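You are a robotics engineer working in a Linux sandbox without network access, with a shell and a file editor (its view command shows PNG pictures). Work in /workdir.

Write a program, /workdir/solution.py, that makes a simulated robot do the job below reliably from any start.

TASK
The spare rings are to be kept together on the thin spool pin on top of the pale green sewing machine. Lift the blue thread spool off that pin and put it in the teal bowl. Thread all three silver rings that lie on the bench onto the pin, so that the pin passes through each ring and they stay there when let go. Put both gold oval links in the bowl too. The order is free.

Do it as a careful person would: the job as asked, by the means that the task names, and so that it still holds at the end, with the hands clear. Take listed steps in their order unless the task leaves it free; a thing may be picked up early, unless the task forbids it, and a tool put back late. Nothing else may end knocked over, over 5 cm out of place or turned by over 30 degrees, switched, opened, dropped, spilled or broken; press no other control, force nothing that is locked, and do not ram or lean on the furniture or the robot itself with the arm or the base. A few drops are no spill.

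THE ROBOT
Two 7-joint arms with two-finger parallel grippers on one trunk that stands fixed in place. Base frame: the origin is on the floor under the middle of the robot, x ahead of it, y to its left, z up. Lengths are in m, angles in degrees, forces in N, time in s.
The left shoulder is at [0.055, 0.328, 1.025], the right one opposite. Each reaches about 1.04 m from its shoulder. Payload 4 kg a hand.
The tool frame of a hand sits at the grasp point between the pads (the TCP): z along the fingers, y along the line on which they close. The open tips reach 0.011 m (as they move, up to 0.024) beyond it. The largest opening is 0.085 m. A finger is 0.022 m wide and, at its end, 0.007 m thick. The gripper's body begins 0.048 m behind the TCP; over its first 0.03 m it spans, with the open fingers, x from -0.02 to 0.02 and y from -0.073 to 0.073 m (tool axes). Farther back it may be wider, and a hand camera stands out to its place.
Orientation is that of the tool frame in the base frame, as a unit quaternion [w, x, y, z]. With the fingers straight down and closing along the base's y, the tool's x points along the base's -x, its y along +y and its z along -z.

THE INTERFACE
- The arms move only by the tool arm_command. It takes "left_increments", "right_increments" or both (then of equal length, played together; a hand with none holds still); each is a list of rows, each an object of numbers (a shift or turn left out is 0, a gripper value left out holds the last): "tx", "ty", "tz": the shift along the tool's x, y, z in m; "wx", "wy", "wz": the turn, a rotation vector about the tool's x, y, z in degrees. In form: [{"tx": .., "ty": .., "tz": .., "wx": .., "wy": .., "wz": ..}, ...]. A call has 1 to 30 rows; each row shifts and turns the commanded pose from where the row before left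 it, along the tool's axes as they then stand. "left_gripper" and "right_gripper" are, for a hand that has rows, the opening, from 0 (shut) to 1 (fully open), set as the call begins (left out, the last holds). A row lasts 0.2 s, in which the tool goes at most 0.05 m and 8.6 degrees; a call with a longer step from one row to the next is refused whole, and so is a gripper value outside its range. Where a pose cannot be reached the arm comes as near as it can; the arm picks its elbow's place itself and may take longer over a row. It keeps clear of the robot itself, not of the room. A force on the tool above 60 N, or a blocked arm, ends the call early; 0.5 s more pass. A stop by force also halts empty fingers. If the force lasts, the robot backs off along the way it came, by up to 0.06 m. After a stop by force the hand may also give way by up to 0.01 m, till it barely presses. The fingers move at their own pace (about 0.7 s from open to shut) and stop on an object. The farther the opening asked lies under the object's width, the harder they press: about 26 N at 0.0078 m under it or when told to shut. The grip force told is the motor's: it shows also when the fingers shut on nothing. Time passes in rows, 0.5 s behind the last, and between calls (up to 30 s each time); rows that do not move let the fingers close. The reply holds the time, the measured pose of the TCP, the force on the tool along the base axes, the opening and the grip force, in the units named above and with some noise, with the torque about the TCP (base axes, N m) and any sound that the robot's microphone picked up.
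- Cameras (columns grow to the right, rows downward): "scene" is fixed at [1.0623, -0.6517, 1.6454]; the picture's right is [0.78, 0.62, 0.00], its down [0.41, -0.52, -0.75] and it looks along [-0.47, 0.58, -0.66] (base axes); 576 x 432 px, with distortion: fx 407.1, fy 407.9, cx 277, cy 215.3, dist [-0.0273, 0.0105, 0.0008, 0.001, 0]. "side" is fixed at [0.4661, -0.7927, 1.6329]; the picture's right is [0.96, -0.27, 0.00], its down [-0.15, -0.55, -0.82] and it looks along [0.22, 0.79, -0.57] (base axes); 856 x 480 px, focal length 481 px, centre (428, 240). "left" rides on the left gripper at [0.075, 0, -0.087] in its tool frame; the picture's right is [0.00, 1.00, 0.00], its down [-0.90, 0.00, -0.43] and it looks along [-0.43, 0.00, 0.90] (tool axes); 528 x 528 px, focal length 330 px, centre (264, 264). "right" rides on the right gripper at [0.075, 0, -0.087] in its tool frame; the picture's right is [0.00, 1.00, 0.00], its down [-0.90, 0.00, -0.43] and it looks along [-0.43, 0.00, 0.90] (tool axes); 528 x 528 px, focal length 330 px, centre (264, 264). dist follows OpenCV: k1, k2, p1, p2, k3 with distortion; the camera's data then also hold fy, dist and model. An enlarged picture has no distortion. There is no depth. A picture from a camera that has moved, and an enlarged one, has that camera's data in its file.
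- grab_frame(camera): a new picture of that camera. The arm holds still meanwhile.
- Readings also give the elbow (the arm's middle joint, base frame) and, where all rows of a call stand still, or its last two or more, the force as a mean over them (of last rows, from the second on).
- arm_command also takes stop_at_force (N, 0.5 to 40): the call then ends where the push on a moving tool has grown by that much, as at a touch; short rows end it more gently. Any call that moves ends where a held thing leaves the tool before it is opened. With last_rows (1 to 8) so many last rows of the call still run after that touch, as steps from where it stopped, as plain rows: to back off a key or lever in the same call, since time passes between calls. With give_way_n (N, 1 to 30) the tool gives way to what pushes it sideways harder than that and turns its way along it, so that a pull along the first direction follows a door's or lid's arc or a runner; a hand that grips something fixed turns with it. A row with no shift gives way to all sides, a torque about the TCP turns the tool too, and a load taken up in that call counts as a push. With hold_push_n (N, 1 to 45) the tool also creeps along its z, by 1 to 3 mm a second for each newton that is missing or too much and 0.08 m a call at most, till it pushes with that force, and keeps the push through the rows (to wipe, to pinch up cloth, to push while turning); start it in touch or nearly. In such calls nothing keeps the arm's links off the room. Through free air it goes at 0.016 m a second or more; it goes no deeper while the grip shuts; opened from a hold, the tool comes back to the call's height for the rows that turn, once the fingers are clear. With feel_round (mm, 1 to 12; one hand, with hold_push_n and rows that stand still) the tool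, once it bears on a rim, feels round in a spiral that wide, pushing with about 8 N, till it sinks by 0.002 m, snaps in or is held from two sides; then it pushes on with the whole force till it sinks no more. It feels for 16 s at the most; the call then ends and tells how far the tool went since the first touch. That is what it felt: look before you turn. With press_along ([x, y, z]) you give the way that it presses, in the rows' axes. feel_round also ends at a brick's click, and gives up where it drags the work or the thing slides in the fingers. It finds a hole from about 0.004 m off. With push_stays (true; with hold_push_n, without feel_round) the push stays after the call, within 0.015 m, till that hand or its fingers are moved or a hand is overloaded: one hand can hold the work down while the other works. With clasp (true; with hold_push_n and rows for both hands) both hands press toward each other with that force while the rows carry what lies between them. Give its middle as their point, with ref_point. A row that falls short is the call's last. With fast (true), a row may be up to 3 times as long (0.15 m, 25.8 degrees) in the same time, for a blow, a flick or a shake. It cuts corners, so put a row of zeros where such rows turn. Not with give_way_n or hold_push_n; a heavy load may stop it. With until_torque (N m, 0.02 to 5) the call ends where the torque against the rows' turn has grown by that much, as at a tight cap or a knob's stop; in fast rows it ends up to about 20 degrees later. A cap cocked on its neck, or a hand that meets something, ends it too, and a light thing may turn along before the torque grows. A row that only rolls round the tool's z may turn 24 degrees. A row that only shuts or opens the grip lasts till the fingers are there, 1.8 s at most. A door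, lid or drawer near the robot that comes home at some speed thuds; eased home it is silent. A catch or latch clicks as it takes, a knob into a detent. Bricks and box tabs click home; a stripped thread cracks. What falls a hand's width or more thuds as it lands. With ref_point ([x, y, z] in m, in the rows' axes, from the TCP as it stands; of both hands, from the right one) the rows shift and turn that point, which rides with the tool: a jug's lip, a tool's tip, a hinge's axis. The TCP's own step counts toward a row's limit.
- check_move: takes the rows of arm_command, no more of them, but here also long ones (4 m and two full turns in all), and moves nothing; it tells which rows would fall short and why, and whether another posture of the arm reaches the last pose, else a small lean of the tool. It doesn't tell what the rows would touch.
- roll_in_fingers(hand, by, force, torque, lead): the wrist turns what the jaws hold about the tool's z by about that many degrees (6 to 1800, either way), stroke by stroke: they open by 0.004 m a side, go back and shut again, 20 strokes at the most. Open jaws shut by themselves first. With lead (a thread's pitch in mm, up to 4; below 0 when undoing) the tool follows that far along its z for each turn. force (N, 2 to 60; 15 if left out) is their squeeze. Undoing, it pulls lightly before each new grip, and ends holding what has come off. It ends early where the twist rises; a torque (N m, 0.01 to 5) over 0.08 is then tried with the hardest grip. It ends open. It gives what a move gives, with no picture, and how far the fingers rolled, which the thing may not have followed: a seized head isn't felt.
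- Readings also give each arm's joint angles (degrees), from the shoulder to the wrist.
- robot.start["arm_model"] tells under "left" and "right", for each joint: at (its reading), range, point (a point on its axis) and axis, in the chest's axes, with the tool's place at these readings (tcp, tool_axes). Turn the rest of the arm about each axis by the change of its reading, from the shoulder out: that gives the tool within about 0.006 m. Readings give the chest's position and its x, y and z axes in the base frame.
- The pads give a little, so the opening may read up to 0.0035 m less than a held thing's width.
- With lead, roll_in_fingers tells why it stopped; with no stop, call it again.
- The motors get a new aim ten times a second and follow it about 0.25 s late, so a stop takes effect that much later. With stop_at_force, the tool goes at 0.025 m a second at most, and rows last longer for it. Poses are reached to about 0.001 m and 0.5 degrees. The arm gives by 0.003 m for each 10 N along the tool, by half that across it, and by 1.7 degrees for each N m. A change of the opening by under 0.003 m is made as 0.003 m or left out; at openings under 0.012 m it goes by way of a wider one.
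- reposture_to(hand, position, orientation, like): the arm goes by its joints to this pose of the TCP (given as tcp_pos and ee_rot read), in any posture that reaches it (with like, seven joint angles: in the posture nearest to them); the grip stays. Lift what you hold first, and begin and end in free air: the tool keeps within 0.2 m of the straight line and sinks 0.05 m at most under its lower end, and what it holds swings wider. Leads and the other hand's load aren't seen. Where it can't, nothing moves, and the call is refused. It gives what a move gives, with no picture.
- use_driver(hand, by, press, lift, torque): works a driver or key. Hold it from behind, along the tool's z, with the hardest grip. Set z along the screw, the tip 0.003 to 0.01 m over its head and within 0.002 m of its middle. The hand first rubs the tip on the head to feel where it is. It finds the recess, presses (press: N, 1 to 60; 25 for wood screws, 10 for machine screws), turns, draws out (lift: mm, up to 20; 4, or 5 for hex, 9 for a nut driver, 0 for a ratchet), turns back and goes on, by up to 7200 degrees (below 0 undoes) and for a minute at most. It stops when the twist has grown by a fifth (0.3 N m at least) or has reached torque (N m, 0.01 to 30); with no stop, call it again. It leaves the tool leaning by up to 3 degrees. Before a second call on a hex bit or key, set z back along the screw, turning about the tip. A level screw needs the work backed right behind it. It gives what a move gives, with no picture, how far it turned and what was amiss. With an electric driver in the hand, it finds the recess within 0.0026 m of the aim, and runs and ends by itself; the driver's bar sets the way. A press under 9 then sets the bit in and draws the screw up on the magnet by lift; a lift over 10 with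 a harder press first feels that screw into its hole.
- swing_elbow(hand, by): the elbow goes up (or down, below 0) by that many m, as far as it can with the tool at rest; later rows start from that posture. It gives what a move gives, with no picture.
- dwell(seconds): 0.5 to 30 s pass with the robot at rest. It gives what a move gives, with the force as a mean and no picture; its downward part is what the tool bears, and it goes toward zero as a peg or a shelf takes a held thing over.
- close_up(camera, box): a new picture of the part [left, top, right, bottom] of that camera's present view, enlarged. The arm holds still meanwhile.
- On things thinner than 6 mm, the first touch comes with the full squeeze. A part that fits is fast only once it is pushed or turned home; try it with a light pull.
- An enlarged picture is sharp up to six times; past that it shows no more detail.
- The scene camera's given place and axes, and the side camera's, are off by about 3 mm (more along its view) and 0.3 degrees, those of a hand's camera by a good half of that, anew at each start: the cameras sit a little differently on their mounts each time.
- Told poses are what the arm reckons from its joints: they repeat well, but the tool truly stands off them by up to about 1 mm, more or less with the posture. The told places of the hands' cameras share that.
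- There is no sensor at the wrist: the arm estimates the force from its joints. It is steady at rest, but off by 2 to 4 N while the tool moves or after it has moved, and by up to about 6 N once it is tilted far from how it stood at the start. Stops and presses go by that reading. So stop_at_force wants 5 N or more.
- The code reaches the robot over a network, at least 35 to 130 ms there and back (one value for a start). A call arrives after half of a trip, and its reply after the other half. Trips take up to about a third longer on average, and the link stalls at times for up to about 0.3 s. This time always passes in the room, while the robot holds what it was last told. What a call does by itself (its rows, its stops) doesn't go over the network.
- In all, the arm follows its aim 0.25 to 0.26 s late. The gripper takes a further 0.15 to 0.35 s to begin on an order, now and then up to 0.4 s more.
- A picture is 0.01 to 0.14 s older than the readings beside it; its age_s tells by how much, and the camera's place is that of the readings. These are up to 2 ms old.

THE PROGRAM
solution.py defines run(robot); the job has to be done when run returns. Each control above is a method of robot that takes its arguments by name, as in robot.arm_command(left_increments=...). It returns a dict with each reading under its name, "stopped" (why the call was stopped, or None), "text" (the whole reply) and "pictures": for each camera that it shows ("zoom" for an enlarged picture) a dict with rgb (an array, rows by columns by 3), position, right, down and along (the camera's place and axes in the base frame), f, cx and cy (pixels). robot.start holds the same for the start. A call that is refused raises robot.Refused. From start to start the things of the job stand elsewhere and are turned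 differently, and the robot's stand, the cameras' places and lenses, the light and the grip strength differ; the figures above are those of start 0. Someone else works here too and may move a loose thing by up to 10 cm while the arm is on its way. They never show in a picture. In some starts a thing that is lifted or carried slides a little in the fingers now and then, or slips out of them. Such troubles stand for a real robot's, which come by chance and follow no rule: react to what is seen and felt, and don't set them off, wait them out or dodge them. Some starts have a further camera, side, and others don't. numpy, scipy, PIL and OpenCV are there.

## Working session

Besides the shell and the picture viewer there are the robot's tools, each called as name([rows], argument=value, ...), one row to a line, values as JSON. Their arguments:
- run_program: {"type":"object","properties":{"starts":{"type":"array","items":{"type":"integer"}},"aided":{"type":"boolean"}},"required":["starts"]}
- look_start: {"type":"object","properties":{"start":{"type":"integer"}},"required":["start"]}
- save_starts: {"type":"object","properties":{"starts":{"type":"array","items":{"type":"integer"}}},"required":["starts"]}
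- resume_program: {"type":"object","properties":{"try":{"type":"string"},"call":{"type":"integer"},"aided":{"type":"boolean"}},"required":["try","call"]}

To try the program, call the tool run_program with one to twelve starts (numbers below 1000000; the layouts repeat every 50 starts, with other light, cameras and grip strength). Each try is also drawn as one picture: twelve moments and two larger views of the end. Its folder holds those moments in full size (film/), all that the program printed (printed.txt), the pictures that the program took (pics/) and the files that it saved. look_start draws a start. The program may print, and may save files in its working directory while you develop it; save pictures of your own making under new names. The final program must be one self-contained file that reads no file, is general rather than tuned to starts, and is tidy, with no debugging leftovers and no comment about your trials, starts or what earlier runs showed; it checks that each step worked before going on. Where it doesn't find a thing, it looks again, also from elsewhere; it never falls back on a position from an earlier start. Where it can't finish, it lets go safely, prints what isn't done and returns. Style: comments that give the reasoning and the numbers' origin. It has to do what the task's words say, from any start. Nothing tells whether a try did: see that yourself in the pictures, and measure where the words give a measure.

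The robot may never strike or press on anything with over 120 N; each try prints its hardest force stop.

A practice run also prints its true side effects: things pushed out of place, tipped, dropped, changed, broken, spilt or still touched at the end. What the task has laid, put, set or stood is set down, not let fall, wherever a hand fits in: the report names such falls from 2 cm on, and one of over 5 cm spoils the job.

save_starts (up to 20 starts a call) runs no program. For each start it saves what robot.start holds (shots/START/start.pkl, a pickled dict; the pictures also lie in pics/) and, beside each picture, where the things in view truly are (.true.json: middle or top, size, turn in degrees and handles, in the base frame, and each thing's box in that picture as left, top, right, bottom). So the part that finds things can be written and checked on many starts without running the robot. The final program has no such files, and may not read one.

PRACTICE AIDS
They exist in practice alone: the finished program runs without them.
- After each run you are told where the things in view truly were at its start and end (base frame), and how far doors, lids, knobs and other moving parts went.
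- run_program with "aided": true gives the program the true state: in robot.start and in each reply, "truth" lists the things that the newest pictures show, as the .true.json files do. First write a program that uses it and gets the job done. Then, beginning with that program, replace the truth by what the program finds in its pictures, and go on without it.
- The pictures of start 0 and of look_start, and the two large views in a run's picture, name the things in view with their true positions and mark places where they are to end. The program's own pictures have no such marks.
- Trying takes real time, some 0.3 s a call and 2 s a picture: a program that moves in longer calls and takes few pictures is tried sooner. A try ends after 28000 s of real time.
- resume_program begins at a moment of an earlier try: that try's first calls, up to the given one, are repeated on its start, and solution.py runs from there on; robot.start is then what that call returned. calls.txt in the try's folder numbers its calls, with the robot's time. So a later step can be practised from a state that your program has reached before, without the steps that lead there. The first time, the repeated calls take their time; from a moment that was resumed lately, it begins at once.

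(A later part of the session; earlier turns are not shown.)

```bash
cd /workdir/dev; cat p3_plan.py
```

```text
# ---------------------------------------------------------------------------
# Choosing grasps and releases. Candidates are scored by a cost without unit:
# about 1 for each thing that is a little awkward, infinite for what cannot be.
# ---------------------------------------------------------------------------
SPOOL_LIFT = PIN_TOP_Z - TOP_Z + 0.012
SQUEEZE = 0.010   # asked under a thing's width: the full force, yet emptied jaws do not shut on the pin
LET_GO = 0.010    # the jaws open by this much to release


@dataclass
class Grasp:
    arm: Arm
    pose: np.ndarray    # with the jaws shut on the thing
    width: float        # of the thing between them
    opening: float      # of the jaws on the way there
    cost: float
    drag_to: np.ndarray = None   # where the hand draws the thing, if it is not to be lifted


def look_pose(poses):
    """Where the hand stops for a close look before a grasp: the thing shows just
    above the finger tips, and these are still higher than the bowl's rim."""
    return shifted(backed(poses, 0.07), 0.035 * UP)


def crowding(room):
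    """A cost that grows as the free room falls under 15 mm."""
    return np.where(room < 0.002, np.inf, 4 * np.clip(1 - room / 0.015, 0, 1) ** 2)


def effort(arm, *pose_sets):
    """A cost for the hardest of the poses."""
    strain = np.max([arm.strain(poses) for poses in pose_sets], axis=0)
    return np.where(strain > 0.9, np.inf, strain ** 2)


def dislike(site, thing, azimuth):
    """A cost for coming at a thing once more from a side that did not work."""
    return sum(2 * np.exp(-(wrap(azimuth - tried, 180) / 25) ** 2) for tried in site.tried(thing))


def threading_poses(site, arm, ring, pose):
    """For a ring that is taken in this pose: the poses over the pin and down on the
    stack, and the cost, for the best lean of the hand. The pin is too far away to
    be reached from above, so the hand leans about as it did when it took the ring."""
    centre, bore = to_tool(pose, np.array([ring.centre, pose[:3] + UP]))
    azimuth, tilt = grid(arm.facing(site.pin) + np.arange(-30, 31, 10), np.arange(10, 76, 2))
    slant = np.arcsin(-(tool_axes(azimuth, tilt) @ bore * heading(azimuth)).sum(-1))   # above 0: the far side is up
    rise = RING_R * np.sin(slant)[:, None]
    # Only the ring's far side has to pass over the pin's tip.
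    over = pose_for(site.pin + UP * (PIN_TOP_Z + 0.003 + RING_WIRE - rise), azimuth, tilt, centre)
    down = pose_for(site.stack_top() + UP * (RING_WIRE + np.abs(rise)), azimuth, tilt, centre)
    hand = hand_balls(0.055)
    cost = (effort(arm, over, down) + (np.degrees(slant) / 14) ** 2 + ((azimuth - arm.facing(site.pin)) / 40) ** 2
            + crowding(site.clearance(down, hand[hand[:, 2] < -0.015], pin=False)) / 2)
    best = np.argmin(cost)
    return over[best], down[best], cost[best]


def beside_bowl(site, load, azimuth):
    """Where the hand stops to look at the bowl, so that a load that slips there does not fall in."""
    return pose_for(site.bowl - 0.105 * heading(azimuth) + 0.10 * UP, azimuth, 28, load[:, :3].mean(0))


def depth_in_bowl(load, gap, tilt, ahead):
    """How low over the bowl's foot the middle of a load can be let down, for each of these tilts of the hand
    and distances past the bowl's middle. The hand keeps 5 mm off: the bowl is 3 mm out of round and is seen to 2."""
    height = np.arange(0.104, 0.004, -0.002)
    poses = pose_for(ahead[:, None] * heading(0.0) + height[:, None, None] * UP, 0, tilt, load[:, :3].mean(0))
    balls = np.vstack([hand_balls(gap) + [0, 0, 0, 0.005], load])
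    free = (bowl_distance(to_base(poses, balls[:, :3]), np.zeros(3)) > balls[:, 3]).all(-1)
    return height[np.cumprod(free[1:], axis=0).sum(0)]


def bowl_release(site, arm, load, gap):
    """The pose in which the hand lets go of this load in the bowl, and the cost. The
    knuckles are as wide as the bowl, so the more the hand leans, the less deep it gets."""
    tilt, ahead = grid(np.arange(0, 51, 5), (-0.006, 0, 0.006, 0.012))
    azimuths = arm.facing(site.bowl) + np.arange(-120, 121, 15)
    tilt, ahead, height = np.repeat([tilt, ahead, depth_in_bowl(load, gap, tilt, ahead)], len(azimuths), axis=1)
    azimuth = np.resize(azimuths, len(tilt))
    places = site.bowl + ahead[:, None] * heading(azimuth) + height[:, None] * UP
    poses = pose_for(places, azimuth, tilt, load[:, :3].mean(0))
    beside, hand = beside_bowl(site, load, azimuth), hand_balls(gap)
    room = np.min([site.clearance(poses, hand, floor=BENCH_Z, bowl=False),
                   site.clearance(beside, np.vstack([hand, load]), bowl=False) - 0.01], axis=0)
    cost = (effort(arm, poses, beside) + crowding(room) + site.hazard(beside[:, :3]) / 4
            + ((height - BOWL_FLOOR) / 0.02) ** 2 + (tilt / 40) ** 2 + ((azimuth - arm.facing(site.bowl)) / 90) ** 2)
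    cost[height > BOWL_H] = np.inf
    best = np.argmin(cost)
    return poses[best], cost[best]


def bowl_entry(site, arm, pose):
    """The stations that take the arm's load 7 mm over the near rim and down the inner wall, to
    end 2 cm above pose. It is carried this low so that it has little way to fall."""
    held = arm.load[:, :3].mean(0)
    end = to_base(pose, held[None])[0] - site.bowl
    ahead = np.linspace(-0.085, end @ heading(pose[3]), 9)
    height = np.maximum(depth_in_bowl(arm.load + [0, 0, 0, 0.007], arm.gap, pose[4], ahead), end[2] + 0.02)
    height = np.maximum.accumulate(height[::-1])[::-1]
    return pose_for(site.bowl + ahead[:, None] * heading(pose[3]) + height[:, None] * UP, *pose[3:], held)


def held_balls(thing, pose):
    balls = thing.balls()
    return np.column_stack([to_tool(pose, balls[:, :3]), balls[:, 3]])


def grasp_pose(thing, azimuth, tilt, width):
    """The poses that shut the jaws to this width on a thing."""
    if thing.kind == "spool":   # a little above its middle, so that the tips clear what it rests on
        return pose_for(thing.centre + 0.005 * UP, azimuth, tilt, (0, 0, 0.010))
    # Upright fingers only catch the upper slope of a thin wire and squeeze it out.
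    # Leaning, with the corners of the tips on the surface, they get at its widest part.
    corner = thing.centre - thing.half_height * UP + 0.0015 * heading(azimuth)
    return pose_for(corner, azimuth, tilt, (-0.011, 0, tip_reach(width)))


def obstacles(site, thing):
    """The other things; but not a rosette on which this one lies."""
    return [other for other in site.things if other is not thing
            and (other.kind != "rosette" or apart(other.centre, thing.centre) > 0.06)]


def approach_room(site, thing, poses, gap):
    """The free room round the hand on its way down to a thing."""
    balls, others = hand_balls(gap), obstacles(site, thing) if gap > 0 else ()
    way = [poses + share * (look_pose(poses) - poses) for share in (0, 0.15, 0.5, 1)]
    return np.min([site.clearance(part, balls, floor=thing.floor, avoid=others) for part in way], axis=0)


def grasps_of_lying(site, arm, thing):
    """Grasps on a thing that lies or stands on a surface, the best first."""
    facing = arm.facing(thing.centre)
    # A link is held from 30 degrees of tilt on, the thicker ring also with less. A spool is
    # to end lying in the bowl, where the hand is upright. Past 64 the hand's body touches down.
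    least, best = {"link": (32, 44), "ring": (20, 44), "spool": (0, 48 if thing.upright else 15)}[thing.kind]
    spares = (0.016, 0.009)   # the jaws come 8 mm a side wider than the thing, in a tight place 4.5
    tilts = np.arange(least, 65, 4)
    if thing.upright:   # round from above
        ways = [(thing.width, facing + np.arange(-130, 131, 10), np.zeros(27))]
    else:   # across its length, where it settles in the jaws by itself
        half_turn, skew = grid((0, 180), np.arange(-20, 21, 5))
        along = bearing(thing.axis) + half_turn + skew
        ways = [(thing.width, along, (skew / 12) ** 2)]
        if thing.kind == "spool":   # or by its flat ends
            ways.append((SPOOL_H, along + 90, 1 + (skew / 8) ** 2))
    grasps = []
    for width, azimuths, costs in ways:
        azimuth, tilt = grid(facing + wrap(azimuths - facing), tilts)
        poses = grasp_pose(thing, azimuth, tilt, width)
        cost = (np.repeat(costs, len(tilts)) + effort(arm, poses, look_pose(poses))
                + ((tilt - best) / 15) ** 2 + ((azimuth - facing) / 100) ** 2 + dislike(site, thing, azimuth))
        poses, cost = poses[np.isfinite(cost)], cost[np.isfinite(cost)]
        for extra, spare in enumerate(spares):
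            total = cost + extra + crowding(approach_room(site, thing, poses, width + spare))
            grasps += [Grasp(arm, pose, width, width + spare, c) for pose, c in zip(poses, total) if np.isfinite(c)]
    return sorted(grasps, key=lambda grasp: grasp.cost)


def grasps_on_pin(site, arm, thing):
    """The same for what is on the pin, and has to come straight up by the pin's length."""
    facing = arm.facing(thing.centre)
    azimuth, tilt = grid(facing + np.arange(-30, 31, 10), np.arange(20, 81, 2))
    poses, opening = grasp_pose(thing, azimuth, tilt, thing.width), thing.width + 0.024
    hand = hand_balls(opening)
    cost = (effort(arm, poses, shifted(poses, SPOOL_LIFT * UP)) + (tilt / 70) ** 2 + ((azimuth - facing) / 40) ** 2
            + crowding(site.clearance(poses, hand[hand[:, 2] < -0.015], pin=False)) / 2 + dislike(site, thing, azimuth))
    return [Grasp(arm, poses[i], thing.width, opening, cost[i]) for i in np.argsort(cost) if np.isfinite(cost[i])]


def choose_grasp(site, arms, thing):
    """The best grasp of any of the arms, counting what it takes to put the thing away."""
    best = None
    for arm in arms:
        tilts = set()   # the tilt settles how the thing sits in the hand, so each is followed up once
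        for grasp in (grasps_on_pin if site.on_pin(thing) else grasps_of_lying)(site, arm, thing):
            if best and grasp.cost >= best.cost:
                break
            if grasp.pose[4] in tilts:
                continue
            tilts.add(grasp.pose[4])
            if thing.kind == "ring":
                grasp.cost += threading_poses(site, arm, thing, grasp.pose)[-1]
            else:
                grasp.cost += bowl_release(site, arm, held_balls(thing, grasp.pose), grasp.width + LET_GO)[-1]
            if grasp.cost < (best.cost if best else np.inf):
                best = grasp
    return best


def choose_drag(site, arms, thing):
    """For a ring or link that is too hemmed in to be lifted: the shut fingers, which
    need less room, reach into its hole and draw it out into the open."""
    options = []
    for arm in arms:
        azimuth, tilt = grid(arm.facing(thing.centre) + np.arange(-120, 121, 15), (16, 24, 32, 44))
        poses = grasp_pose(thing, azimuth, tilt, 0)
        cost = (effort(arm, poses, look_pose(poses)) + crowding(approach_room(site, thing, poses, 0))
                + ((azimuth - arm.facing(thing.centre)) / 100) ** 2 + dislike(site, thing, azimuth))
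        if thing.kind == "link":   # the two tips side by side fit best along its length
            cost += np.cos(np.radians(azimuth - bearing(thing.axis))) ** 2
        options.append(Grasp(arm, poses[np.argmin(cost)], 0, 0, cost.min()))
    drag = min(options, key=lambda option: option.cost)
    direction, distance = grid(np.arange(0, 360, 15), (0.05, 0.08, 0.11, 0.14))
    shift = distance[:, None] * heading(direction)
    way = drag.pose + np.linspace(0, 1, 9)[:, None, None] * np.pad(shift, ((0, 0), (0, 2)))
    balls = np.vstack([hand_balls(0), held_balls(thing, drag.pose)])
    room = site.clearance(way, balls, floor=thing.floor, avoid=obstacles(site, thing))
    beyond = thing.centre + shift + 0.025 * heading(direction)   # it is not to go over an edge
    free = ((room.min(0) >= min(room[0, 0], 0.006) - 0.001) & (site.inside_bench(thing.centre + shift) > 0.04)
            & (np.abs(site.floor_under(beyond) - thing.floor) < 0.001))
    # The farther it ends from everything, up to a hand's width, the more ways there are to lift it.
    space = site.clearance(pose_for(thing.centre + shift + 0.03 * UP, 0, 0), np.zeros((1, 4)), floor=thing.floor)
    cost = np.where(free, effort(drag.arm, *way) + distance / 0.1 + np.clip(0.09 - space, 0, 1) / 0.012, np.inf)
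    drag.drag_to = way[-1, np.argmin(cost)]
    return drag if np.isfinite(drag.cost + cost.min()) else None


def resting_pose(site, arm):
    """The pose that lays the arm's load on a clear spot of the bench, leaning as for a grasp."""
    spots = site.spots()
    spots = spots[spots[:, 2] < BED_Z]
    poses = pose_for(spots, arm.facing(spots), 44, arm.load[:, :3].mean(0))
    balls = arm.balls()
    poses = shifted(poses, (BENCH_Z - (to_base(poses[0], balls[:, :3])[:, 2] - balls[:, 3]).min()) * UP)
    room = np.minimum(site.clearance(poses, balls, floor=BENCH_Z, avoid=site.things), site.inside_bench(spots) / 2)
    return poses[np.argmin(effort(arm, poses, look_pose(poses)) + crowding(room / 4) + apart(spots, arm.aim[:3]))]
```

```bash
cd /workdir/dev; cat p4_see.py p5_scout.py
```

```text
# ---------------------------------------------------------------------------
# Seeing. Each thing has a known shape and rests on a known surface, so it is found
# by trying places for it and scoring, up to 1, how well the picture agrees.
#
# Colours are logarithms, so that shade leaves them alone and a colour cast only
# shifts them: brightness, blue over yellow, and green over red. Measured:
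#           wood    ring    link    machine   bowl's rim   thread
#   blue   -0.54   -0.11   -0.84     0.00       0.13        0.55
#   green  -0.21   -0.03   -0.26     0.12       0.28        0.30
# ---------------------------------------------------------------------------
LIGHT, BLUE, GREEN = range(3)
# Half axes of a loop, and how far beside it the background is read.
LOOPS = {"ring": (RING_R, RING_R, 0.007), "link": (LINK_A, LINK_B, 0.0055), "bowl": (BOWL_R, BOWL_R, 0.009),
         "bore": (0.007, 0.007, 0.005), "rosette": (0.040, 0.040, 0.030)}
SEEN = 0.5    # the least score that is worth a closer look
SURE = 0.66   # grain, shadows and the rosettes' ribbons stay under this


class View:
    """A picture with its camera."""

    def __init__(self, picture, on_hand=False):
        self.on_hand = on_hand
        self.origin = np.array(picture["position"], float)
        self.axes = np.column_stack([picture[name] for name in ("right", "down", "along")])
        self.focal = np.array([picture["f"], picture.get("fy", picture["f"])])
        self.middle = np.array([picture["cx"], picture["cy"]]) - 0.5
        self.radial = picture.get("dist", (0, 0))[:2]   # the other terms stay under a pixel
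        logs = np.log(cv2.GaussianBlur(np.asarray(picture["rgb"], np.float32), (0, 0), 0.6) + 10)
        self.colour = np.dstack([logs.mean(2), logs[..., 2] - logs[..., :2].mean(2), logs[..., 1] - logs[..., 0]])

    def carried(self, start, end):
        """Where a hand's camera would look if the hand went from the pose start to end."""
        view = copy.copy(self)
        view.origin = to_base(end, to_tool(start, self.origin[None]))[0]
        view.axes = tool_axes(*end[3:]) @ tool_axes(*start[3:]).T @ self.axes
        return view

    def pixels(self, points):
        local = (points - self.origin) @ self.axes
        flat = local[..., :2] / np.maximum(local[..., 2:], 0.01)
        square = np.minimum((flat ** 2).sum(-1, keepdims=True), 2)
        return flat * (1 + self.radial[0] * square + self.radial[1] * square ** 2) * self.focal + self.middle

    def shows(self, points, margin=0):
        pixels = self.pixels(points)
        # A hand's own fingers fill its picture from 5 degrees under the middle on, but for a strip between them.
        across, down = np.moveaxis((pixels + [0, margin] - self.middle) / self.focal, -1, 0)
        fingers = (down > 0.09) & ((np.abs(across) > 0.1) | (down > 0.45)) & self.on_hand
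        return ((pixels > margin) & (pixels + margin < self.colour.shape[1::-1])).all(-1) & ~fingers

    def point_at(self, pixel, height):
        ray = self.axes @ [*((pixel - self.middle) / self.focal), 1]
        return self.origin + ray * (height - self.origin[2]) / min(ray[2], -0.01)

    def sample(self, points):
        """The colours at a table of points, channel by channel."""
        pixels = self.pixels(points).astype(np.float32)
        colours = cv2.remap(self.colour, pixels, None, cv2.INTER_LINEAR, borderMode=cv2.BORDER_REPLICATE)
        return np.ascontiguousarray(np.moveaxis(colours, -1, 0))


def level_grid(middle, half, pitch):
    """A table of points round middle, out to half along x and y."""
    x, y = (np.arange(-count, count + 1) * pitch for count in np.ceil(np.broadcast_to(half, 2) / pitch))
    return middle + np.stack(np.broadcast_arrays(x[:, None], y, 0), -1)


def peak_weights(scores, depth=0.02):
    """Weights for a mean over the top of a peak, which is steadier than its very best place."""
    weights = np.maximum(scores - scores.max() + depth, 0)
    return weights / weights.sum()


def eased(contrast, half):
    """From 0 towards 1 as a contrast grows; 0.5 at half."""
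    contrast = np.maximum(contrast, 0)
    return contrast / (contrast + half)


def loop_evidence(kind, inner, wire, outer):
    """How far a spot looks like a piece of the loop, from its colour and those on its two sides.
    Each contrast is measured by about half of what a blurred camera leaves of it."""
    if kind == "link":   # gold is yellower than anything that it can lie on
        return eased(np.minimum(inner[BLUE], outer[BLUE]) - wire[BLUE], 0.08)
    if kind == "bore":   # a standing spool's evenly wooden top, round the dark hole of 7 mm
        hole = wire[LIGHT] - inner[LIGHT] - 2 * np.abs(wire - outer).sum(0)
        return eased(hole, 0.2) * (outer[BLUE] < -0.25)
    if kind == "rosette":   # red or blue pleats round a white button
        return np.float32(((wire[BLUE] > 0.3) | (wire[GREEN] < -0.42)) & (np.hypot(*inner[BLUE:]) < 0.3))
    if kind == "bowl":   # teal against the white inside; the outer wall is teal too
        teal = np.minimum(wire[GREEN] - inner[GREEN], wire[GREEN] - outer[GREEN] + 0.15)
        return eased(teal, 0.06) * (inner[BLUE] > -0.3) * (inner[LIGHT] > 4.3)
    # A ring differs from what lies on both sides of it, and that is one and the same surface.
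    ridge = np.tensordot(np.float32([0.15, 1, 4]), (wire - inner) * (wire - outer), 1)
    step = np.hypot(*(inner - outer)[BLUE:])
    tint = np.hypot(*wire[BLUE:]) - np.maximum(np.hypot(*outer[BLUE:]), 0.2)   # and it is greyer than that
    return eased(np.sqrt(np.maximum(ridge, 0)) - 0.5 * step - np.maximum(tint, 0), 0.1)


def loop_scores(view, kind, middle, half, pitch, yaws):
    """The places round middle, and for each yaw the score of a level loop at each of them."""
    a, b, aside = LOOPS[kind]
    places = level_grid(middle, half, pitch)
    patch = view.sample(level_grid(middle, np.add(half, a + aside + 2 * pitch), pitch))
    if kind == "bowl":   # its rim is 3 mm wide and as much out of round
        patch[GREEN] = ndimage.maximum_filter(patch[GREEN], round(0.0045 / pitch))
    margin = (np.array(patch.shape[1:]) - places.shape[:2]) // 2

    def beside(offset):
        x, y = margin + np.round([offset.real / pitch, offset.imag / pitch]).astype(int)
        return patch[:, x:x + places.shape[0], y:y + places.shape[1]]

    turn = np.radians(np.arange(0, 360, 18))
    wire, normal = a * np.cos(turn) + 1j * b * np.sin(turn), np.exp(1j * np.arctan2(a * np.sin(turn), b * np.cos(turn)))
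    return places, np.array([
        sum(loop_evidence(kind, *(beside((point + side * aside * out) * spin) for side in (-1, 0, 1)))
            for point, out in zip(wire, normal)) / len(turn) for spin in np.exp(1j * np.radians(yaws))])


def find_loops(view, kind, middle, half, allowed=lambda points: True, least=SEEN):
    """Rings, links or bowls' rims at the height of middle and within half of it, the best first."""
    yaws = np.arange(0.0, 180, 15) if kind == "link" else np.zeros(1)
    places, scores = loop_scores(view, kind, middle, half, 0.0015, yaws)
    peaks = (scores == ndimage.maximum_filter(scores, (5, 13, 13), mode=("wrap", "nearest", "nearest")))
    peaks = np.argwhere(peaks & (scores > 0.8 * least) & view.shows(places))
    found = []
    for turn, x, y in sorted(peaks, key=lambda peak: -scores[tuple(peak)]):
        rough = Thing(kind, places[x, y], heading(yaws[turn]) if kind == "link" else UP)
        if not allowed(rough.centre) or any(rough.unlike(thing) < 0.012 for thing in found):
            continue
        fine_yaws = yaws[turn] + (np.arange(-12, 13, 3) if kind == "link" else np.zeros(1))
        near, fine = loop_scores(view, kind, places[x, y], 0.005, 0.0005, fine_yaws)
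        weights = peak_weights(fine)
        axis = heading(weights.sum((1, 2)) @ fine_yaws) if kind == "link" else UP
        if fine.max() > least:
            found.append(Thing(kind, np.tensordot(weights.sum(0), near, 2), axis, fine.max()))
    return sorted(found, key=lambda thing: -thing.score)


def spool_scores(view, centres, axis):
    """Scores for a spool with this axis: blue all over the near side of its thread, which is 29 mm
    thick and 35 mm long, but not just beside that, nor on its flanges. What is only a little
    blue, as the bowl's rim that may hide a part of it, hardly counts against either."""
    sight = view.origin - centres
    side = np.cross(axis, sight)
    side /= np.linalg.norm(side, axis=-1, keepdims=True)
    front, end = np.cross(side, axis), np.sign(sight @ axis)[:, None] * axis

    def bluer(than, radius, angles, lengths):
        angle, length = grid(np.radians(angles), lengths)
        spots = np.column_stack([radius * np.cos(angle), radius * np.sin(angle), length])
        blue = view.sample(centres[:, None] + spots @ np.stack([front, side, end], 1))[BLUE]
        return np.tanh((blue - than) / 0.15).mean(1)

    # The near flange stands out by 1.5 mm and hides a strip of the thread.
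    strip = min(0.0015 * np.median(np.abs(sight @ axis) / (sight * front).sum(-1)), 0.006)
    thread = bluer(0.1, 0.0145, (-62, -35, 0, 35, 62), (-0.0155, -0.008, 0, 0.007, 0.016 - strip))
    beside = bluer(0.3, 0.0165, (-90, 90), (-0.014, -0.007, 0, 0.007, 0.014))
    flanges = bluer(0.3, SPOOL_R, (-62, -35, 0, 35, 62), (-0.020, 0.020))
    terms = np.array([thread, -beside, -flanges])   # a blue ribbon or the ink pad meets two of the three
    return (3 * terms.min(0) + terms.mean(0)) / 4


def find_spools(view, foot, half, allowed, least):
    """The best place for the spool, standing or lying on the surface on which foot is.
    From straight above, a standing one shows its bore and no blue."""
    bores = find_loops(view, "bore", foot + SPOOL_H * UP, half, allowed, SURE)
    found = [Thing("spool", bore.centre - SPOOL_H / 2 * UP, UP, bore.score) for bore in bores]
    for axis in [UP, *heading(np.arange(0.0, 180, 10))]:
        spool = Thing("spool", foot, axis, 0)
        places = level_grid(foot + spool.half_height * UP, half, 0.003)
        places = places[ndimage.maximum_filter(view.sample(places)[BLUE], 9) > 0.25]
        places = places[view.shows(places) & allowed(places)][:30000]
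        if len(places):
            near = level_grid(places[spool_scores(view, places, axis).argmax()], 0.005, 0.0005).reshape(-1, 3)
            scores = spool_scores(view, near, axis)
            spool.centre, spool.score = peak_weights(scores) @ near, scores.max()
            found.append(spool)
    return sorted((spool for spool in found if spool.score > least), key=lambda spool: -spool.score)[:1]


def find(view, kind, foot, half, allowed=lambda points: True, least=SEEN):
    """Things of a kind that rest at the height of foot, within half of it."""
    if kind == "spool":
        return find_spools(view, foot, half, allowed, least)
    return find_loops(view, kind, foot + Thing(kind, foot, UP).half_height * UP, half, allowed, least)


def find_machine(views, guess=None):
    """The site at which the machine's outline is pale green within and not green round
    about, and its score. A guess is refined; without one, each large green patch is tried."""
    corners = np.array([list(itertools.product(*box.reshape(3, 2))) for box in MACHINE])
    wider = corners + 0.04 * np.sign(corners - corners.mean(1, keepdims=True)) * [1, 1, 0.5]
    # From -1 for wood to 1. What is dark is the cabinet or a finger, and counts for nothing.
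    greens = [np.clip((view.colour[..., GREEN] + 0.06) / 0.12, -1, 1.0 * (view.colour[..., LIGHT] > 4.6))
              for view in views]

    def site_at(place):   # place holds the bed's middle and the yaw, which hardly affect each other
        return Site(place[:2] - MACHINE[0, 2:4].mean() * heading(place[2] + 90)[:2], place[2])

    def score(place):
        site, sums, areas = site_at(place), np.zeros(2), np.full(2, 1000.0)   # a mere sliver is to score low
        for view, green in zip(views, greens):
            zones = np.zeros(green.shape, np.uint8)
            for zone, boxes in enumerate((wider, corners), 1):
                for box in view.pixels(site.base(boxes)):
                    cv2.fillConvexPoly(zones, cv2.convexHull((16 * box).astype(np.int32)), zone, shift=4)
            for zone in (0, 1):
                values = green[zones == zone + 1]
                sums[zone], areas[zone] = sums[zone] + values.sum(), areas[zone] + len(values)
        return np.diff(sums / areas)[0] / 2

    def refined(place):
        for size in (1, 0.3):
            simplex = place + size * np.vstack([np.zeros(3), np.diag([0.02, 0.02, 6])])
            place = optimize.minimize(lambda place: -score(place), place, method="Nelder-Mead", options={
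                "initial_simplex": simplex, "maxfev": 80}).x
        return place

    places = [np.array([*guess.base([0, MACHINE[0, 2:4].mean(), 0])[:2], guess.yaw])] if guess else []
    for view, green in zip(views, greens if guess is None else ()):
        _, _, stats, centres = cv2.connectedComponentsWithStats(np.uint8(cv2.blur(green, (9, 9)) > 0.7))
        for index in 1 + np.argsort(-stats[1:, cv2.CC_STAT_AREA])[:6]:
            point = view.point_at(centres[index], (BED_Z + TOP_Z) / 2)
            if stats[index, cv2.CC_STAT_AREA] > 500 and np.hypot(*point[:2]) < 1.4:   # within reach,
                near = grid((-0.05, 0, 0.05), (-0.05, 0, 0.05), np.arange(-75, 76, 15))   # its front to the robot
                places.append(max(np.column_stack(near) + [*point[:2], bearing(point)], key=score))
    if not places:
        return None, 0
    place = max(map(refined, places), key=score)
    return site_at(place), score(place)


# ---------------------------------------------------------------------------
# Looking about
# ---------------------------------------------------------------------------
class Scout:
    """Takes the hands' cameras where they are needed, and notes in the site what they show."""

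    def __init__(self, robot, arms):
        self.robot, self.arms, self.site = robot, arms, None
        self.mounts = {arm: (View(robot.start["pictures"][arm.hand], on_hand=True), arm.aim) for arm in arms}

    def picture(self, arm):
        return View(self.robot.grab_frame(camera=arm.hand)["pictures"][arm.hand], on_hand=True)

    def find_site(self):
        """Find the machine roughly with the fixed cameras, then from close by, and the things before it."""
        fixed = {name: picture for name, picture in self.robot.start["pictures"].items()
                 if name not in ("left", "right")}
        views = [View(picture) for picture in fixed.values()]
        site, score = find_machine(views)
        for arm in self.arms:
            arm.move(shifted(arm.aim, (arm.parking - arm.aim)[2] * UP))
            arm.take_posture()
        if score < 0.55:   # other green furniture scores up to 0.5, so look again, also from the hands
            views = [View(self.robot.grab_frame(camera=name)["pictures"][name]) for name in fixed]
            for arm, azimuth in itertools.product(self.arms, (-25, 25)):
                arm.move(pose_for(arm.shoulder + 0.55 * heading(azimuth) + 0.22 * UP, azimuth, 42))
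                views.append(self.picture(arm))
                arm.move(arm.parking)
            site, score = find_machine(views)
        if score < 0.4:
            raise Setback("the sewing machine is not to be seen")
        self.site = site
        close = list(self.tour(self.before_machine(), 0.25, 3))
        site, score = find_machine(close, site)
        if score < 0.6:
            site, score = find_machine(views + close)
        if score < 0.5:
            raise Setback("what looked like the sewing machine is not one from close by")
        self.site = site
        for view in close:
            self.take_in(view)
        site.note(Thing("spool", site.pin + (TOP_Z + SPOOL_H / 2) * UP, UP))   # as the task says; seen before the grasp

    def before_machine(self):
        """Over the middle of the open bench between the robot and the machine."""
        return self.site.base([-0.18, 0, PIN_TOP_Z])

    def clearness(self, view, points):
        """From 0 to 1, how well the view shows a small thing at each point. At 0.4 m
        a link's wire is three pixels wide; at 0.75 m, or at a low angle, it blurs away."""
        sight = view.origin - points
        distance = np.linalg.norm(sight, axis=-1)
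        plain = (sight[:, 2] > 0.5 * distance) & view.shows(points, margin=30) & ~self.site.hides(view.origin, points)
        return np.clip((0.75 - distance) / 0.35, 0, 1) * plain

    def outlooks(self, arm):
        """Easy poses in the open from which the arm's camera can look at the bench."""
        site = self.site
        u, v, z, turn, tilt = grid(np.arange(-0.45, 0, 0.1), np.arange(-0.55, 0.5, 0.1), (0.98, 1.08, 1.18),
                                   (-40, 0, 40), (15, 30, 45))
        points = site.base(np.column_stack([u, v, z]))
        poses = pose_for(points, arm.facing(points) + turn, tilt)
        poses = poses[(arm.strain(poses) < 0.5) & ((site.inside_bench(points) > 0.08) | (arm.load is None))]
        return poses[site.clearance(poses, arm.balls(FULL_GAP)) > 0.05]

    def tour(self, place, spread, count, depth=1.0):
        """Up to count pictures, each from where it shows most of what is still unseen round
        place and down to depth under it. A hand that holds something is the one that looks."""
        spots = self.site.spots()
        under = (spots[:, 2] < place[2] + 0.01) & (spots[:, 2] > place[2] - depth)
        interest = under / (1 + (apart(spots, place) / spread) ** 2) ** 2
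        arms = [arm for arm in self.arms if arm.load is not None] or self.arms
        outlooks = [(arm, pose) for arm in arms for pose in self.outlooks(arm)]
        shown = np.array([self.clearness(self.mounts[arm][0].carried(self.mounts[arm][1], pose), spots)
                          for arm, pose in outlooks])
        for _ in range(count if outlooks else 0):
            ways = np.array([np.linalg.norm((pose - arm.aim)[:3]) for arm, pose in outlooks])
            best = np.argmax(shown @ interest / (1 + 0.3 * ways))
            arm, pose = outlooks[best]
            try:
                arm.travel(self.site, pose, gap=FULL_GAP if arm.load is None else None)
            except Stuck:
                pass
            else:
                interest *= 1 - 0.9 * shown[best]
                yield self.picture(arm)
            shown[best] = 0

    def see_bowl(self, view):
        """Note where the view shows the bowl. Says whether it does."""
        middle = view.point_at(view.middle * [1, 0.75], BENCH_Z + BOWL_H)
        rims = find_loops(view, "bowl", middle, min(0.45, 1.3 * np.linalg.norm(middle - view.origin)),
                          lambda point: self.site.inside_bench(point) > 0, 0.55)
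        if rims:
            self.site.bowl = rims[0].centre - BOWL_H * UP
        return bool(rims)

    def seek_bowl(self):
        last = self.site.bowl
        tour = self.tour(self.before_machine(), 0.25, 6) if last is None else self.tour(last, 0.1, 6)
        if not any(self.see_bowl(view) for view in tour):
            raise Setback("the bowl is not to be seen")

    def take_in(self, view, floors=(BENCH_Z,), kinds=("ring", "link")):
        """Note the bowl, and the things of these kinds that lie loose on these surfaces."""
        site = self.site
        self.see_bowl(view)
        spots = site.spots()
        spots = spots[self.clearness(view, spots) > 0]

        def loose(points, kind, floor):
            free = (site.floor_under(points) == floor) & ~site.hides(view.origin, points)
            free &= box_distance(site.local(points), FITTINGS) > 0
            sight = view.origin - points
            for level in range(site.done["ring"] + 1) if kind == "ring" and floor == TOP_Z else ():
                # Seen at a slant, a ring high on the stack seems to lie beside the pin.
                free &= apart(points + sight / sight[..., 2:] * 2 * RING_WIRE * level, site.pin) > 0.016
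            for other in site.things:   # a rosette has a ring in its middle and is blue round that
                if other.kind == "rosette" != kind:
                    free &= apart(points, other.centre) > (0.05 if kind == "spool" else 0.03)
            return free

        for floor in floors:
            shown = spots[np.abs(spots[:, 2] - floor) < 0.01, :2]
            if len(shown):
                foot, half = np.append((shown.min(0) + shown.max(0)) / 2, floor), np.ptp(shown, axis=0) / 2 + 0.05
                for kind in ("rosette", *kinds) if floor == BENCH_Z else kinds:
                    least = 0.7 if kind == "spool" else SEEN   # a piece of the blue rosette gets up to 0.62
                    for thing in find(view, kind, foot, half, lambda points: loose(points, kind, floor), least)[::-1]:
                        site.note(thing)

    def in_bowl(self, arm, kind):
        """The things of a kind that the hand's camera shows in the bowl. The spool rests on the
        links, often at a slant, and then agrees less well; but nothing else in there is blue."""
        view = self.picture(arm)
        foot, least = (BOWL_FLOOR + 0.003, 0.25) if kind == "spool" else (BOWL_FLOOR, SEEN)
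        return find(view, kind, self.site.bowl + foot * UP, 0.025, least=least) if self.see_bowl(view) else []

    def sight(self, arm, thing):
        """The thing as the hand's camera shows it now, or None. It takes the place of what was noted."""
        site, view = self.site, self.picture(arm)
        self.take_in(view)
        site.forget(thing)
        found = find(view, thing.kind, thing.centre - thing.half_height * UP, 0.025)
        seen = min(found, key=thing.unlike, default=None)
        if seen:
            seen.score = max(seen.score, thing.score)
            site.note(seen)
            if seen.kind == "spool" and site.on_pin(seen):   # its bore tells best where the pin is
                site.pin = seen.centre * [1, 1, 0]
        return seen
```

```bash
cd /workdir/dev; cat p6_job.py; cat x_log.py; cat ed.py; cat sum.py; ls ..; ls ../tries 2>/dev/null | tail -30
```

```text
# ---------------------------------------------------------------------------
# The job
# ---------------------------------------------------------------------------
class Job:
    def __init__(self, robot):
        self.arms = left, right = Arm(robot, "left"), Arm(robot, "right")
        left.partner, right.partner = right, left
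        self.scout = Scout(robot, self.arms)
        self.pin_cleared = False

    @property
    def site(self):
        return self.scout.site

    def work(self):
        self.scout.find_site()
        for _ in range(2):   # the second round takes up what the first left, or the inspection found
            for kind in WANTED:
                if kind != "ring" or (self.pin_cleared and not any(map(self.site.on_pin, self.site.things))):
                    self.clear_away(kind)
            self.inspect()
            if self.site.done == WANTED:
                return

    def clear_away(self, kind):
        """Put away the things of one kind, as far as they can be found and held."""
        site, loss, sought = self.site, None, False
        for _ in range(8 + 4 * WANTED[kind]):
            try:
                self.free_hands()
                if site.bowl is None:
                    self.scout.seek_bowl()
                if self.unaccounted(kind) and not sought:
                    self.search(kind, loss)
                loss, sought = None, True
                things = [thing for thing in site.things if thing.kind == kind and len(site.tried(thing)) < 6]
                if site.done[kind] == WANTED[kind] or not things:
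                    return
                self.put_away(min(things, key=lambda thing: (thing.score < SURE, len(site.tried(thing)), -thing.score)))
            except Setback as setback:
                print(f"{kind}: {setback}")
                loss, sought = setback if isinstance(setback, Lost) else loss, False

    def unaccounted(self, kind):
        """Whether some thing of this kind is neither in its place nor clearly seen elsewhere."""
        seen = sum(thing.kind == kind and thing.score >= SURE for thing in self.site.things)
        return self.site.done[kind] + seen < WANTED[kind]

    def search(self, kind, loss):
        """Look for a missing thing, outwards from the place where it was lost, if there is one.
        In the bowl or on the pin it hides among its like, so these come after their surroundings."""
        scout, site = self.scout, self.site

        def found_on(tour):
            for view in tour:
                scout.take_in(view, FLOORS, {"ring", "link", kind})
                if not self.unaccounted(kind):
                    return True

        if loss is None:
            found_on(scout.tour(scout.before_machine(), 0.4, 8))
        elif kind == "ring" and loss.silent and loss.place[2] > TOP_Z and apart(loss.place, site.pin) < 0.04:
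            if not found_on(scout.tour(loss.place, 0.05, 2, depth=0.1)):
                site.done[kind] += 1   # it stayed up there and does not lie beside the pin, so it is round it
        else:
            tour = scout.tour(loss.place, 0.1, 10)
            if not found_on(itertools.islice(tour, 2)) and not self.fell_in_bowl(kind, loss.place):
                found_on(tour)

    def fell_in_bowl(self, kind, place):
        """Whether a link or the spool that was lost at this place shows in the bowl. If so, it stays there."""
        site, tips = self.site, np.array([[0, 0, 0.03, 0.004]])
        if kind == "ring" or apart(place, site.bowl) > BOWL_R + 0.05 or place[2] < BENCH_Z + 0.005:
            return False
        arm, pose, _ = min(((arm, *bowl_release(site, arm, tips, 0.04)) for arm in self.arms), key=lambda way: way[2])
        arm.travel(site, backed(pose, 0.085), gap=0.04)
        for thing in self.scout.in_bowl(arm, kind):
            if all(thing.unlike(old) > 0.005 for old in site.in_bowl if old.kind == kind):
                print(f"{kind}: it is in the bowl, but may have fallen in instead of being set down")
                site.in_bowl.append(thing)
                site.done[kind] += 1
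                return True
        return False

    def put_away(self, thing):
        site = self.site
        grasp = choose_grasp(site, self.arms, thing)
        if thing.kind != "spool" and (grasp is None or grasp.cost > 4.5):
            grasp = choose_drag(site, self.arms, thing) or grasp
        if grasp is None:
            site.tries += 3 * [(thing.centre, 0.0)]   # it gets one more chance when the others are out of the way
            raise Setback("no hand can get at it")
        thing = self.close_in(thing, grasp)
        if grasp.drag_to is not None:
            self.drag(thing, grasp)
            return
        self.lift(thing, grasp)
        if thing.kind == "ring":
            self.onto_pin(grasp.arm, thing, grasp.pose)
        else:
            self.into_bowl(grasp.arm, thing)
        site.done[thing.kind] += 1

    def close_in(self, thing, grasp):
        """Bring the fingers down to the thing. It is looked at twice on the way, as someone
        may move it; gives it as last seen."""
        arm = grasp.arm
        arm.travel(self.site, look_pose(grasp.pose), gap=max(grasp.opening, 0.03))   # shut fingers would hide it
        thing = self.correct(thing, grasp)
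        if grasp.opening < 0.03:
            arm.set_gap(grasp.opening)
        # The second look is from as near as the fingers can still move sideways.
        share = 0.45 if thing.kind == "spool" else 0.15
        arm.way_out = [look_pose(grasp.pose)]
        arm.move(grasp.pose + share * (look_pose(grasp.pose) - grasp.pose), step=0.02)
        arm.sync()
        if grasp.drag_to is None:
            thing = self.correct(thing, grasp)
        self.site.tries.append((thing.centre, grasp.pose[3]))
        # The tips must bear on the surface even if the hand is 2 mm off. The arm gives by 0.4 mm for each newton.
        arm.feel(shifted(grasp.pose, -0.0035 * UP), force=12)
        return thing

    def correct(self, thing, grasp):
        """Fit the grasp to what the camera shows now, and give the thing as seen."""
        site, seen = self.site, self.scout.sight(grasp.arm, thing)
        if seen is None:
            site.tries.append((thing.centre, grasp.pose[3]))
            raise Lost("it is not where it was seen", thing.centre)
        turn = 0 if seen.upright else wrap(bearing(seen.axis) - bearing(thing.axis), 180)
        if apart(seen.centre, thing.centre) > 0.01 or abs(turn) > 15 or seen.upright != thing.upright:
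            raise Setback("it lies otherwise than was thought")
        grasp.pose = grasp_pose(seen, grasp.pose[3] + turn, grasp.pose[4], grasp.width)
        if not site.on_pin(seen) and approach_room(site, seen, grasp.pose, grasp.opening) < -0.001:
            raise Setback("something is in the hand's way")
        return seen

    def drag(self, thing, drag):
        site, arm = self.site, drag.arm
        site.forget(thing)
        arm.feel(shifted(drag.pose, (drag.drag_to - drag.pose)[:3] * [1, 1, 0] - 0.001 * UP), force=15)
        thing.centre = thing.centre + (arm.aim - drag.pose)[:3] * [1, 1, 0]
        arm.way_out = [shifted(arm.aim, 0.012 * UP), look_pose(arm.aim)]
        arm.back_out()
        arm.set_gap(0.04)
        if not self.scout.sight(arm, thing):
            raise Lost("it did not follow the fingers", thing.centre)

    def lift(self, thing, grasp):
        site, arm, pose = self.site, grasp.arm, grasp.pose
        gap = arm.set_gap(grasp.width - SQUEEZE)
        site.forget(thing)
        # The pads give 3.5 mm at most. But a ring that reads over 1 mm too narrow is
        # probably caught off its middle, from where it would spring out on the way.
        give = 0.0012 if thing.kind == "ring" and len(site.tried(thing)) < 3 else 0.004
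        if not -give < gap - grasp.width < 0.004:
            arm.set_gap(grasp.opening)
            raise Lost(f"the jaws shut to {gap * 1000:.0f} mm and do not have it", thing.centre)
        arm.load = held_balls(thing, pose)
        if site.on_pin(thing):
            arm.sync()   # the pin has drawn the hand to its line
            arm.way_out = [shifted(arm.aim, SPOOL_LIFT * UP)]
            arm.move(*arm.way_out, step=0.008)
            self.pin_cleared = True
        else:
            arm.move(shifted(pose, 0.03 * UP), step=0.015)
        arm.way_out = []

    def reach_bowl(self, arm):
        """Carry the load to the bowl and see that this is still there. Gives the pose to let go in."""
        site = self.site
        for _ in range(4):
            bowl = site.bowl
            pose, cost = bowl_release(site, arm, arm.load, arm.gap + LET_GO)
            if not np.isfinite(cost):
                raise Setback("the hand does not get into the bowl")
            arm.travel(site, beside_bowl(site, arm.load, pose[3]))
            if not self.scout.see_bowl(self.scout.picture(arm)):
                self.scout.seek_bowl()
            elif apart(site.bowl, bowl) < 0.012:
                return shifted(pose, site.bowl - bowl)
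        raise Setback("the bowl is not where it was seen")

    def into_bowl(self, arm, thing):
        site, pose = self.site, self.reach_bowl(arm)
        arm.way_out = [backed(pose, 0.085)]
        arm.move(*bowl_entry(site, arm, pose), step=0.02)
        with contextlib.suppress(Lost):   # from this low, it may as well slip out
            if arm.feel(pose) > 0.016:    # more than the links would account for
                raise Setback("the hand meets something before it is down in the bowl")
        arm.set_gap(thing.width + LET_GO)
        arm.back_out()
        inside = self.scout.in_bowl(arm, thing.kind)
        if not inside or apart(pose[:3], site.bowl) > 0.04:
            raise Lost("it does not show in the bowl", pose[:3])
        site.in_bowl.append(inside[0])

    def onto_pin(self, arm, ring, pose):
        site = self.site
        over, down, _ = threading_poses(site, arm, ring, pose)
        # The last stretch is level, with the ring's far side 7 mm over the pin's tip.
        before, near = (shifted(over, 0.004 * UP - back * heading(over[3])) for back in (0.045, 0.013))
        arm.travel(site, before, near, over)
        arm.way_out = [over, before]
        with contextlib.suppress(Lost):   # from here on, it may as well slide down the pin
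            if arm.feel(shifted(down, -0.001 * UP)) > (over - down)[2] - 0.015:
                raise Setback("it does not pass over the pin")
        arm.set_gap(ring.width + 0.014)
        clear = shifted(arm.aim, 0.006 * UP)
        arm.way_out = [clear, shifted(backed(clear, 0.06), 0.03 * UP)]
        arm.back_out()
        if not any(map(site.on_pin, find(self.scout.picture(arm), "ring", site.stack_top(), 0.02))):
            raise Lost("it does not show round the pin", site.stack_top())

    def free_hands(self):
        """Back out of any tight place, lay down what is still held, and unwind the joints."""
        for arm in self.arms:
            arm.back_out()
            if arm.load is not None:
                pose = resting_pose(self.site, arm)
                try:
                    arm.travel(self.site, shifted(pose, 0.03 * UP))
                except Stuck:   # then straight down, on whatever is there
                    pose = shifted(arm.aim, (pose - arm.aim)[2] * UP)
                arm.feel(shifted(pose, -0.002 * UP))
                place, arm.way_out = arm.load_place(), [look_pose(arm.aim)]
                arm.set_gap(arm.gap + LET_GO)
                raise Lost("it had to be laid down on the way", place)
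            if arm.wound():
                arm.park(self.site)

    def inspect(self):
        """Look over the bench and the machine afresh: what lies loose there is not in its place."""
        scout, site = self.scout, self.site
        self.settle(self.free_hands)
        site.things, site.tries = [thing for thing in site.things if thing.kind in ("rosette", "spool")], []
        for view in scout.tour(scout.before_machine(), 0.25, 3):
            scout.take_in(view, FLOORS)
        for kind in WANTED:
            loose = sum(thing.kind == kind and thing.score >= SURE for thing in site.things)
            site.done[kind] = max(0, min(site.done[kind], WANTED[kind] - loose))

    def settle(self, step):
        """Do a step that has to be got through, also if it takes a few attempts."""
        for _ in range(4):
            try:
                return step()
            except Setback as setback:
                print(setback)

    def leave(self):
        """Take the hands clear, and say how far the job got."""
        if self.site is not None:
            self.settle(self.free_hands)
            for arm in self.arms:
                self.settle(lambda: arm.park(self.site))
        done = dict.fromkeys(WANTED, 0) if self.site is None else self.site.done
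        undone = [f"{WANTED[kind] - done[kind]} {kind}(s) not {'on the pin' if kind == 'ring' else 'in the bowl'}"
                  for kind in WANTED if done[kind] < WANTED[kind]]
        print("Not done: " + "; ".join(undone) if undone else "Done: spool and links in the bowl, rings on the pin.")


def run(robot):
    job = Job(robot)
    try:
        job.work()
    except Setback as setback:
        print(setback)
    job.leave()


# ---- development only: log to a file
import json, traceback, time as _time
np.set_printoptions(precision=4, suppress=True, linewidth=190)
_L = open('log.txt', 'w')
_S = dict(truth=None, n=0, t=0, pics=[])
def LOG(*a): print('[%5.1f #%d]' % (_S['t'], _S['n']), *a, file=_L, flush=True)
class Proxy:
    def __init__(s, r): s.r, s.start, s.Refused = r, r.start, r.Refused
    def __getattr__(s, name):
        def call(**k):
            out = getattr(s.r, name)(**k); _S['n'] += 1; _S['t'] = out.get('time', _S['t'])
            if name == 'grab_frame':
                _S['truth'] = out.get('truth')
                p = out['pictures'][k['camera']]
                _S['pics'].append(dict(tag=traceback.extract_stack()[-3].name, camera=k['camera'], zoom=False, position=list(map(float, p['position'])), truth=out.get('truth') or [], aim=None, gap=None))
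                json.dump(_S['pics'], open('shots.json', 'w'), default=str)
            if out.get('stopped'): LOG('   stopped:', out['stopped'][:90])
            if 'thud' in out.get('text', ''): LOG('   THUD')
            return out
        return call
_NAMES = {'ring': 'harness ring', 'link': 'hook link', 'spool': 'thread spool'}
def _err(t):
    T = [np.array(x['centre']) for x in (_S['truth'] or []) if x['name'] == _NAMES.get(t.kind) and 'centre' in x]
    return '' if not T else 'err %s' % (min((t.centre - c for c in T), key=np.linalg.norm) * 1000).round(1)
def _th(t): return 'None' if not t else '%s %s %s %.2f' % (t.kind, t.centre.round(3), 'up' if t.upright else 'yaw %.0f' % bearing(t.axis), t.score)
def _st(arm): return '%s %s gap %.4f F %s q %s' % (arm.hand, arm.measured().round(3), arm.read('finger_gap'), arm.read('ft_force'), np.round(arm.read('joint angles')).astype(int))
def _wrap(owner, name, after=None, before=None):
    f = owner[name] if isinstance(owner, dict) else getattr(owner, name)
    def g(*a, **k):
        if before: LOG(name, before(*a, **k))
        try: r = f(*a, **k)
        except Setback as e:
            if not getattr(e, 'logged', 0): e.logged = 1; LOG('!!', name, type(e).__name__, e, getattr(e, 'place', ''))
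            raise
        if after: LOG(' ' + name, after(r, *a, **k))
        return r
    owner.__setitem__(name, g) if isinstance(owner, dict) else setattr(owner, name, g)
_G = globals()
_gr = lambda g, *a: 'None' if g is None else '%s %s open %.3f cost %.1f %s' % (g.arm.hand, g.pose.round(3), g.opening, g.cost, '' if g.drag_to is None else g.drag_to.round(3))
_wrap(_G, 'find_machine', lambda r, *a: (r[0] and (r[0].pin, round(r[0].yaw, 1)), round(r[1], 2)))
_wrap(_G, 'choose_grasp', _gr); _wrap(_G, 'choose_drag', _gr)
_wrap(Scout, 'picture', lambda r, s, arm: _st(arm))
_wrap(Scout, 'see_bowl', lambda r, s, v: (r, s.site.bowl))
_wrap(Scout, 'take_in', lambda r, s, *a: ' | '.join(_th(t) for t in s.site.things if t.kind != 'rosette'))
_wrap(Scout, 'sight', lambda r, *a: _th(r) + ' ' + (_err(r) if r else ''))
_wrap(Scout, 'in_bowl', lambda r, *a: ' | '.join(_th(t) + ' ' + _err(t) for t in r))
_wrap(Arm, 'feel', lambda r, arm, *a, **k: '%.4f %s' % (r, _st(arm)))
_wrap(Arm, 'set_gap', lambda r, arm, g: '%.4f -> %.4f' % (g, r))
_wrap(Arm, 'take_posture', lambda r, arm: _st(arm), lambda arm: _st(arm))
_wrap(Arm, 'route', lambda r, arm, site, *a: [list(site.local(p[:3]).round(2).tolist()) for p in r])
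_wrap(Arm, 'move')
_wrap(Job, 'put_away', lambda r, j, t: j.site.done, lambda j, t: _th(t))
_wrap(Job, 'search', lambda r, j, *a: j.site.done, lambda j, k, l: (k, l and (l.place, l.silent)))
_wrap(Job, 'inspect', lambda r, j: j.site.done, lambda j: '')
_wrap(Job, 'fell_in_bowl', lambda r, j, *a: r)
for _n in ('correct', 'lift', 'free_hands', 'reach_bowl', 'into_bowl', 'onto_pin', 'drag'): _wrap(Job, _n)
_run = run
def run(robot):
    _run(Proxy(robot))
def sub(f, *pairs):
    s=open(f).read()
    for a,b in pairs:
        if isinstance(a, tuple):
            i=s.index(a[0]); j=s.index(a[1], i); s=s[:i]+b+s[j:]; continue
        assert s.count(a)==1,(f,a,s.count(a))
        s=s.replace(a,b)
    open(f,'w').write(s)
import sys,re,glob,numpy as np
for r in sorted(sum((glob.glob('/workdir/runs/'+a) for a in sys.argv[1:]),[]),key=lambda r:(r.split('_')[0],int(r.split('start')[1]))):
    try: L=open(r+'/log.txt').read().split('\n')
    except OSError: print(r,'no log'); continue
    print('==',r.split('/')[-1],L[-2][:14],' '.join(re.sub(r'np.float64|array|[()]| +0\. *\]|  +',' ',l.split('find_machine')[1]).replace('  ',' ') for l in L if 'find_machine' in l))
    E=[np.array(l.split('err [')[1].rstrip('] ').split(),float) for l in L if ' sight ' in l and 'err [' in l]
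    Q=np.array([l.split('q [')[1].rstrip('] ').split() for l in L if 'q [' in l],float)
    sc=[float(re.search(r' (\d\.\d\d) ',l.split(']')[2]).group(1)) for l in L if ' sight ' in l and 'None' not in l]
    print('   err',np.round(np.max([np.hypot(*e[:2]) for e in E]),1) if E else '','min score',min(sc) if sc else '','q',np.abs(Q).max(0).astype(int),'drags',sum('choose_drag' in l for l in L),'postures',sum('] take_posture' in l for l in L)-2)
    for l in L:
        if '!!' in l or 'THUD' in l or 'INJECT' in l or 'fell_in_bowl' in l or '] search' in l: print('  ',l[:150])
__pycache__
dev
pics
runs
shots
solution.py
start0
tab.py
tab2.py
tab3.py
```

```bash
cd /workdir; ls runs | tail -40; ls runs/027_start17 runs/027_start17/pics | head -30; cat dev/ds.py; cat dev/mk.sh; cat dev/t_top.py | head -40
```

```text
016_start9
017_start10
018_start11
018_start12
018_start13
018_start14
018_start23
018_start7
019_start7
020_start13
020_start3
021_start13
021_start5
022_start12
022_start22
022_start23
022_start28
022_start4
022_start9
023_start28
024_start28
025_start28
026_start10
026_start11
027_start15
027_start16
027_start17
027_start18
027_start19
027_start20
027_start21
027_start24
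027_start25
027_start26
027_start27
027_start4
028_start10
028_start11
028_start16
028_start24
runs/027_start17:
calls.txt
film
film.png
log.txt
pics
printed.txt
shots.json
solution.py

runs/027_start17/pics:
000_left.json
000_left.png
000_right.json
000_right.png
000_scene.json
000_scene.png
000_side.json
000_side.png
009_left.json
009_left.png
013_right.json
013_right.png
015_right.json
015_right.png
021_left.json
021_left.png
023_left.json
023_left.png
030_left.json
import json, glob, os, numpy as np, cv2
def load(f):
    c=json.load(open(f[:-4]+'.json'))
    c['rgb']=cv2.imread(f)[:,:,::-1].copy(); c['file']=f; return c
def shots(run):
    S=json.load(open(run+'/shots.json')); F=sorted(f for f in glob.glob(run+'/pics/*.png') if not os.path.basename(f).startswith('000_'))
    out=[];i=0
    for s in S:
        want='zoom' if s['zoom'] else s['camera']
        j=i
        while j<len(F) and not (F[j].endswith('_'+want+'.png') and np.allclose(json.load(open(F[j][:-4]+'.json'))['position'],s['position'],atol=2e-4)): j+=1
        if j==len(F): continue
        s['file']=F[j]; s['run']=run; i=j+1; out.append(s)
    return out
def all_shots(pat='runs/01[3-6]_*'):
    return [s for r in sorted(glob.glob(pat)) if os.path.exists(r+'/shots.json') for s in shots(r)]
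#!/bin/bash
cd /workdir/dev; cat "$@" > ../solution.py; python3 -m py_compile ../solution.py
import numpy as np; np.set_printoptions(suppress=True,linewidth=170)
import sys,time,collections; sys.path.insert(0,'dev')
from ds import *
for p in ('p1_geom','p4_see'): exec(open(f'dev/{p}.py').read())
A=all_shots('runs/01[34]_*')
pins={s['run']:t for s in A for t in s['truth'] if t['name']=='spool pin'}
last=None
for s in A:
    if s['tag'] not in ('after pin ring','after pin zoom','pre spool') or not s['truth']: continue
    v=View(load(s['file']),True); site=Site(pins[s['run']]['top'],pins[s['run']]['yaw']+90)
    T=[t['centre'] for t in s['truth'] if t['name']=='harness ring' and t['centre'][2]>1]
    z=max([t[2] for t in T]+[1.073])
    F=find_loops(v,'ring',site.pin+z*UP,0.05 if s['zoom'] else 0.2,lambda p: box_distance(site.local(p),MACHINE)<0.02,least=0.2)
    if s['run']!=last: print(); print(s['run'][5:],end=' '); last=s['run']
    print('|',len(T),' '.join('%.2f@%.0f'%(f.score,np.linalg.norm((f.centre-site.pin)[:2])*1000) for f in F[:2]),end=' ')
```

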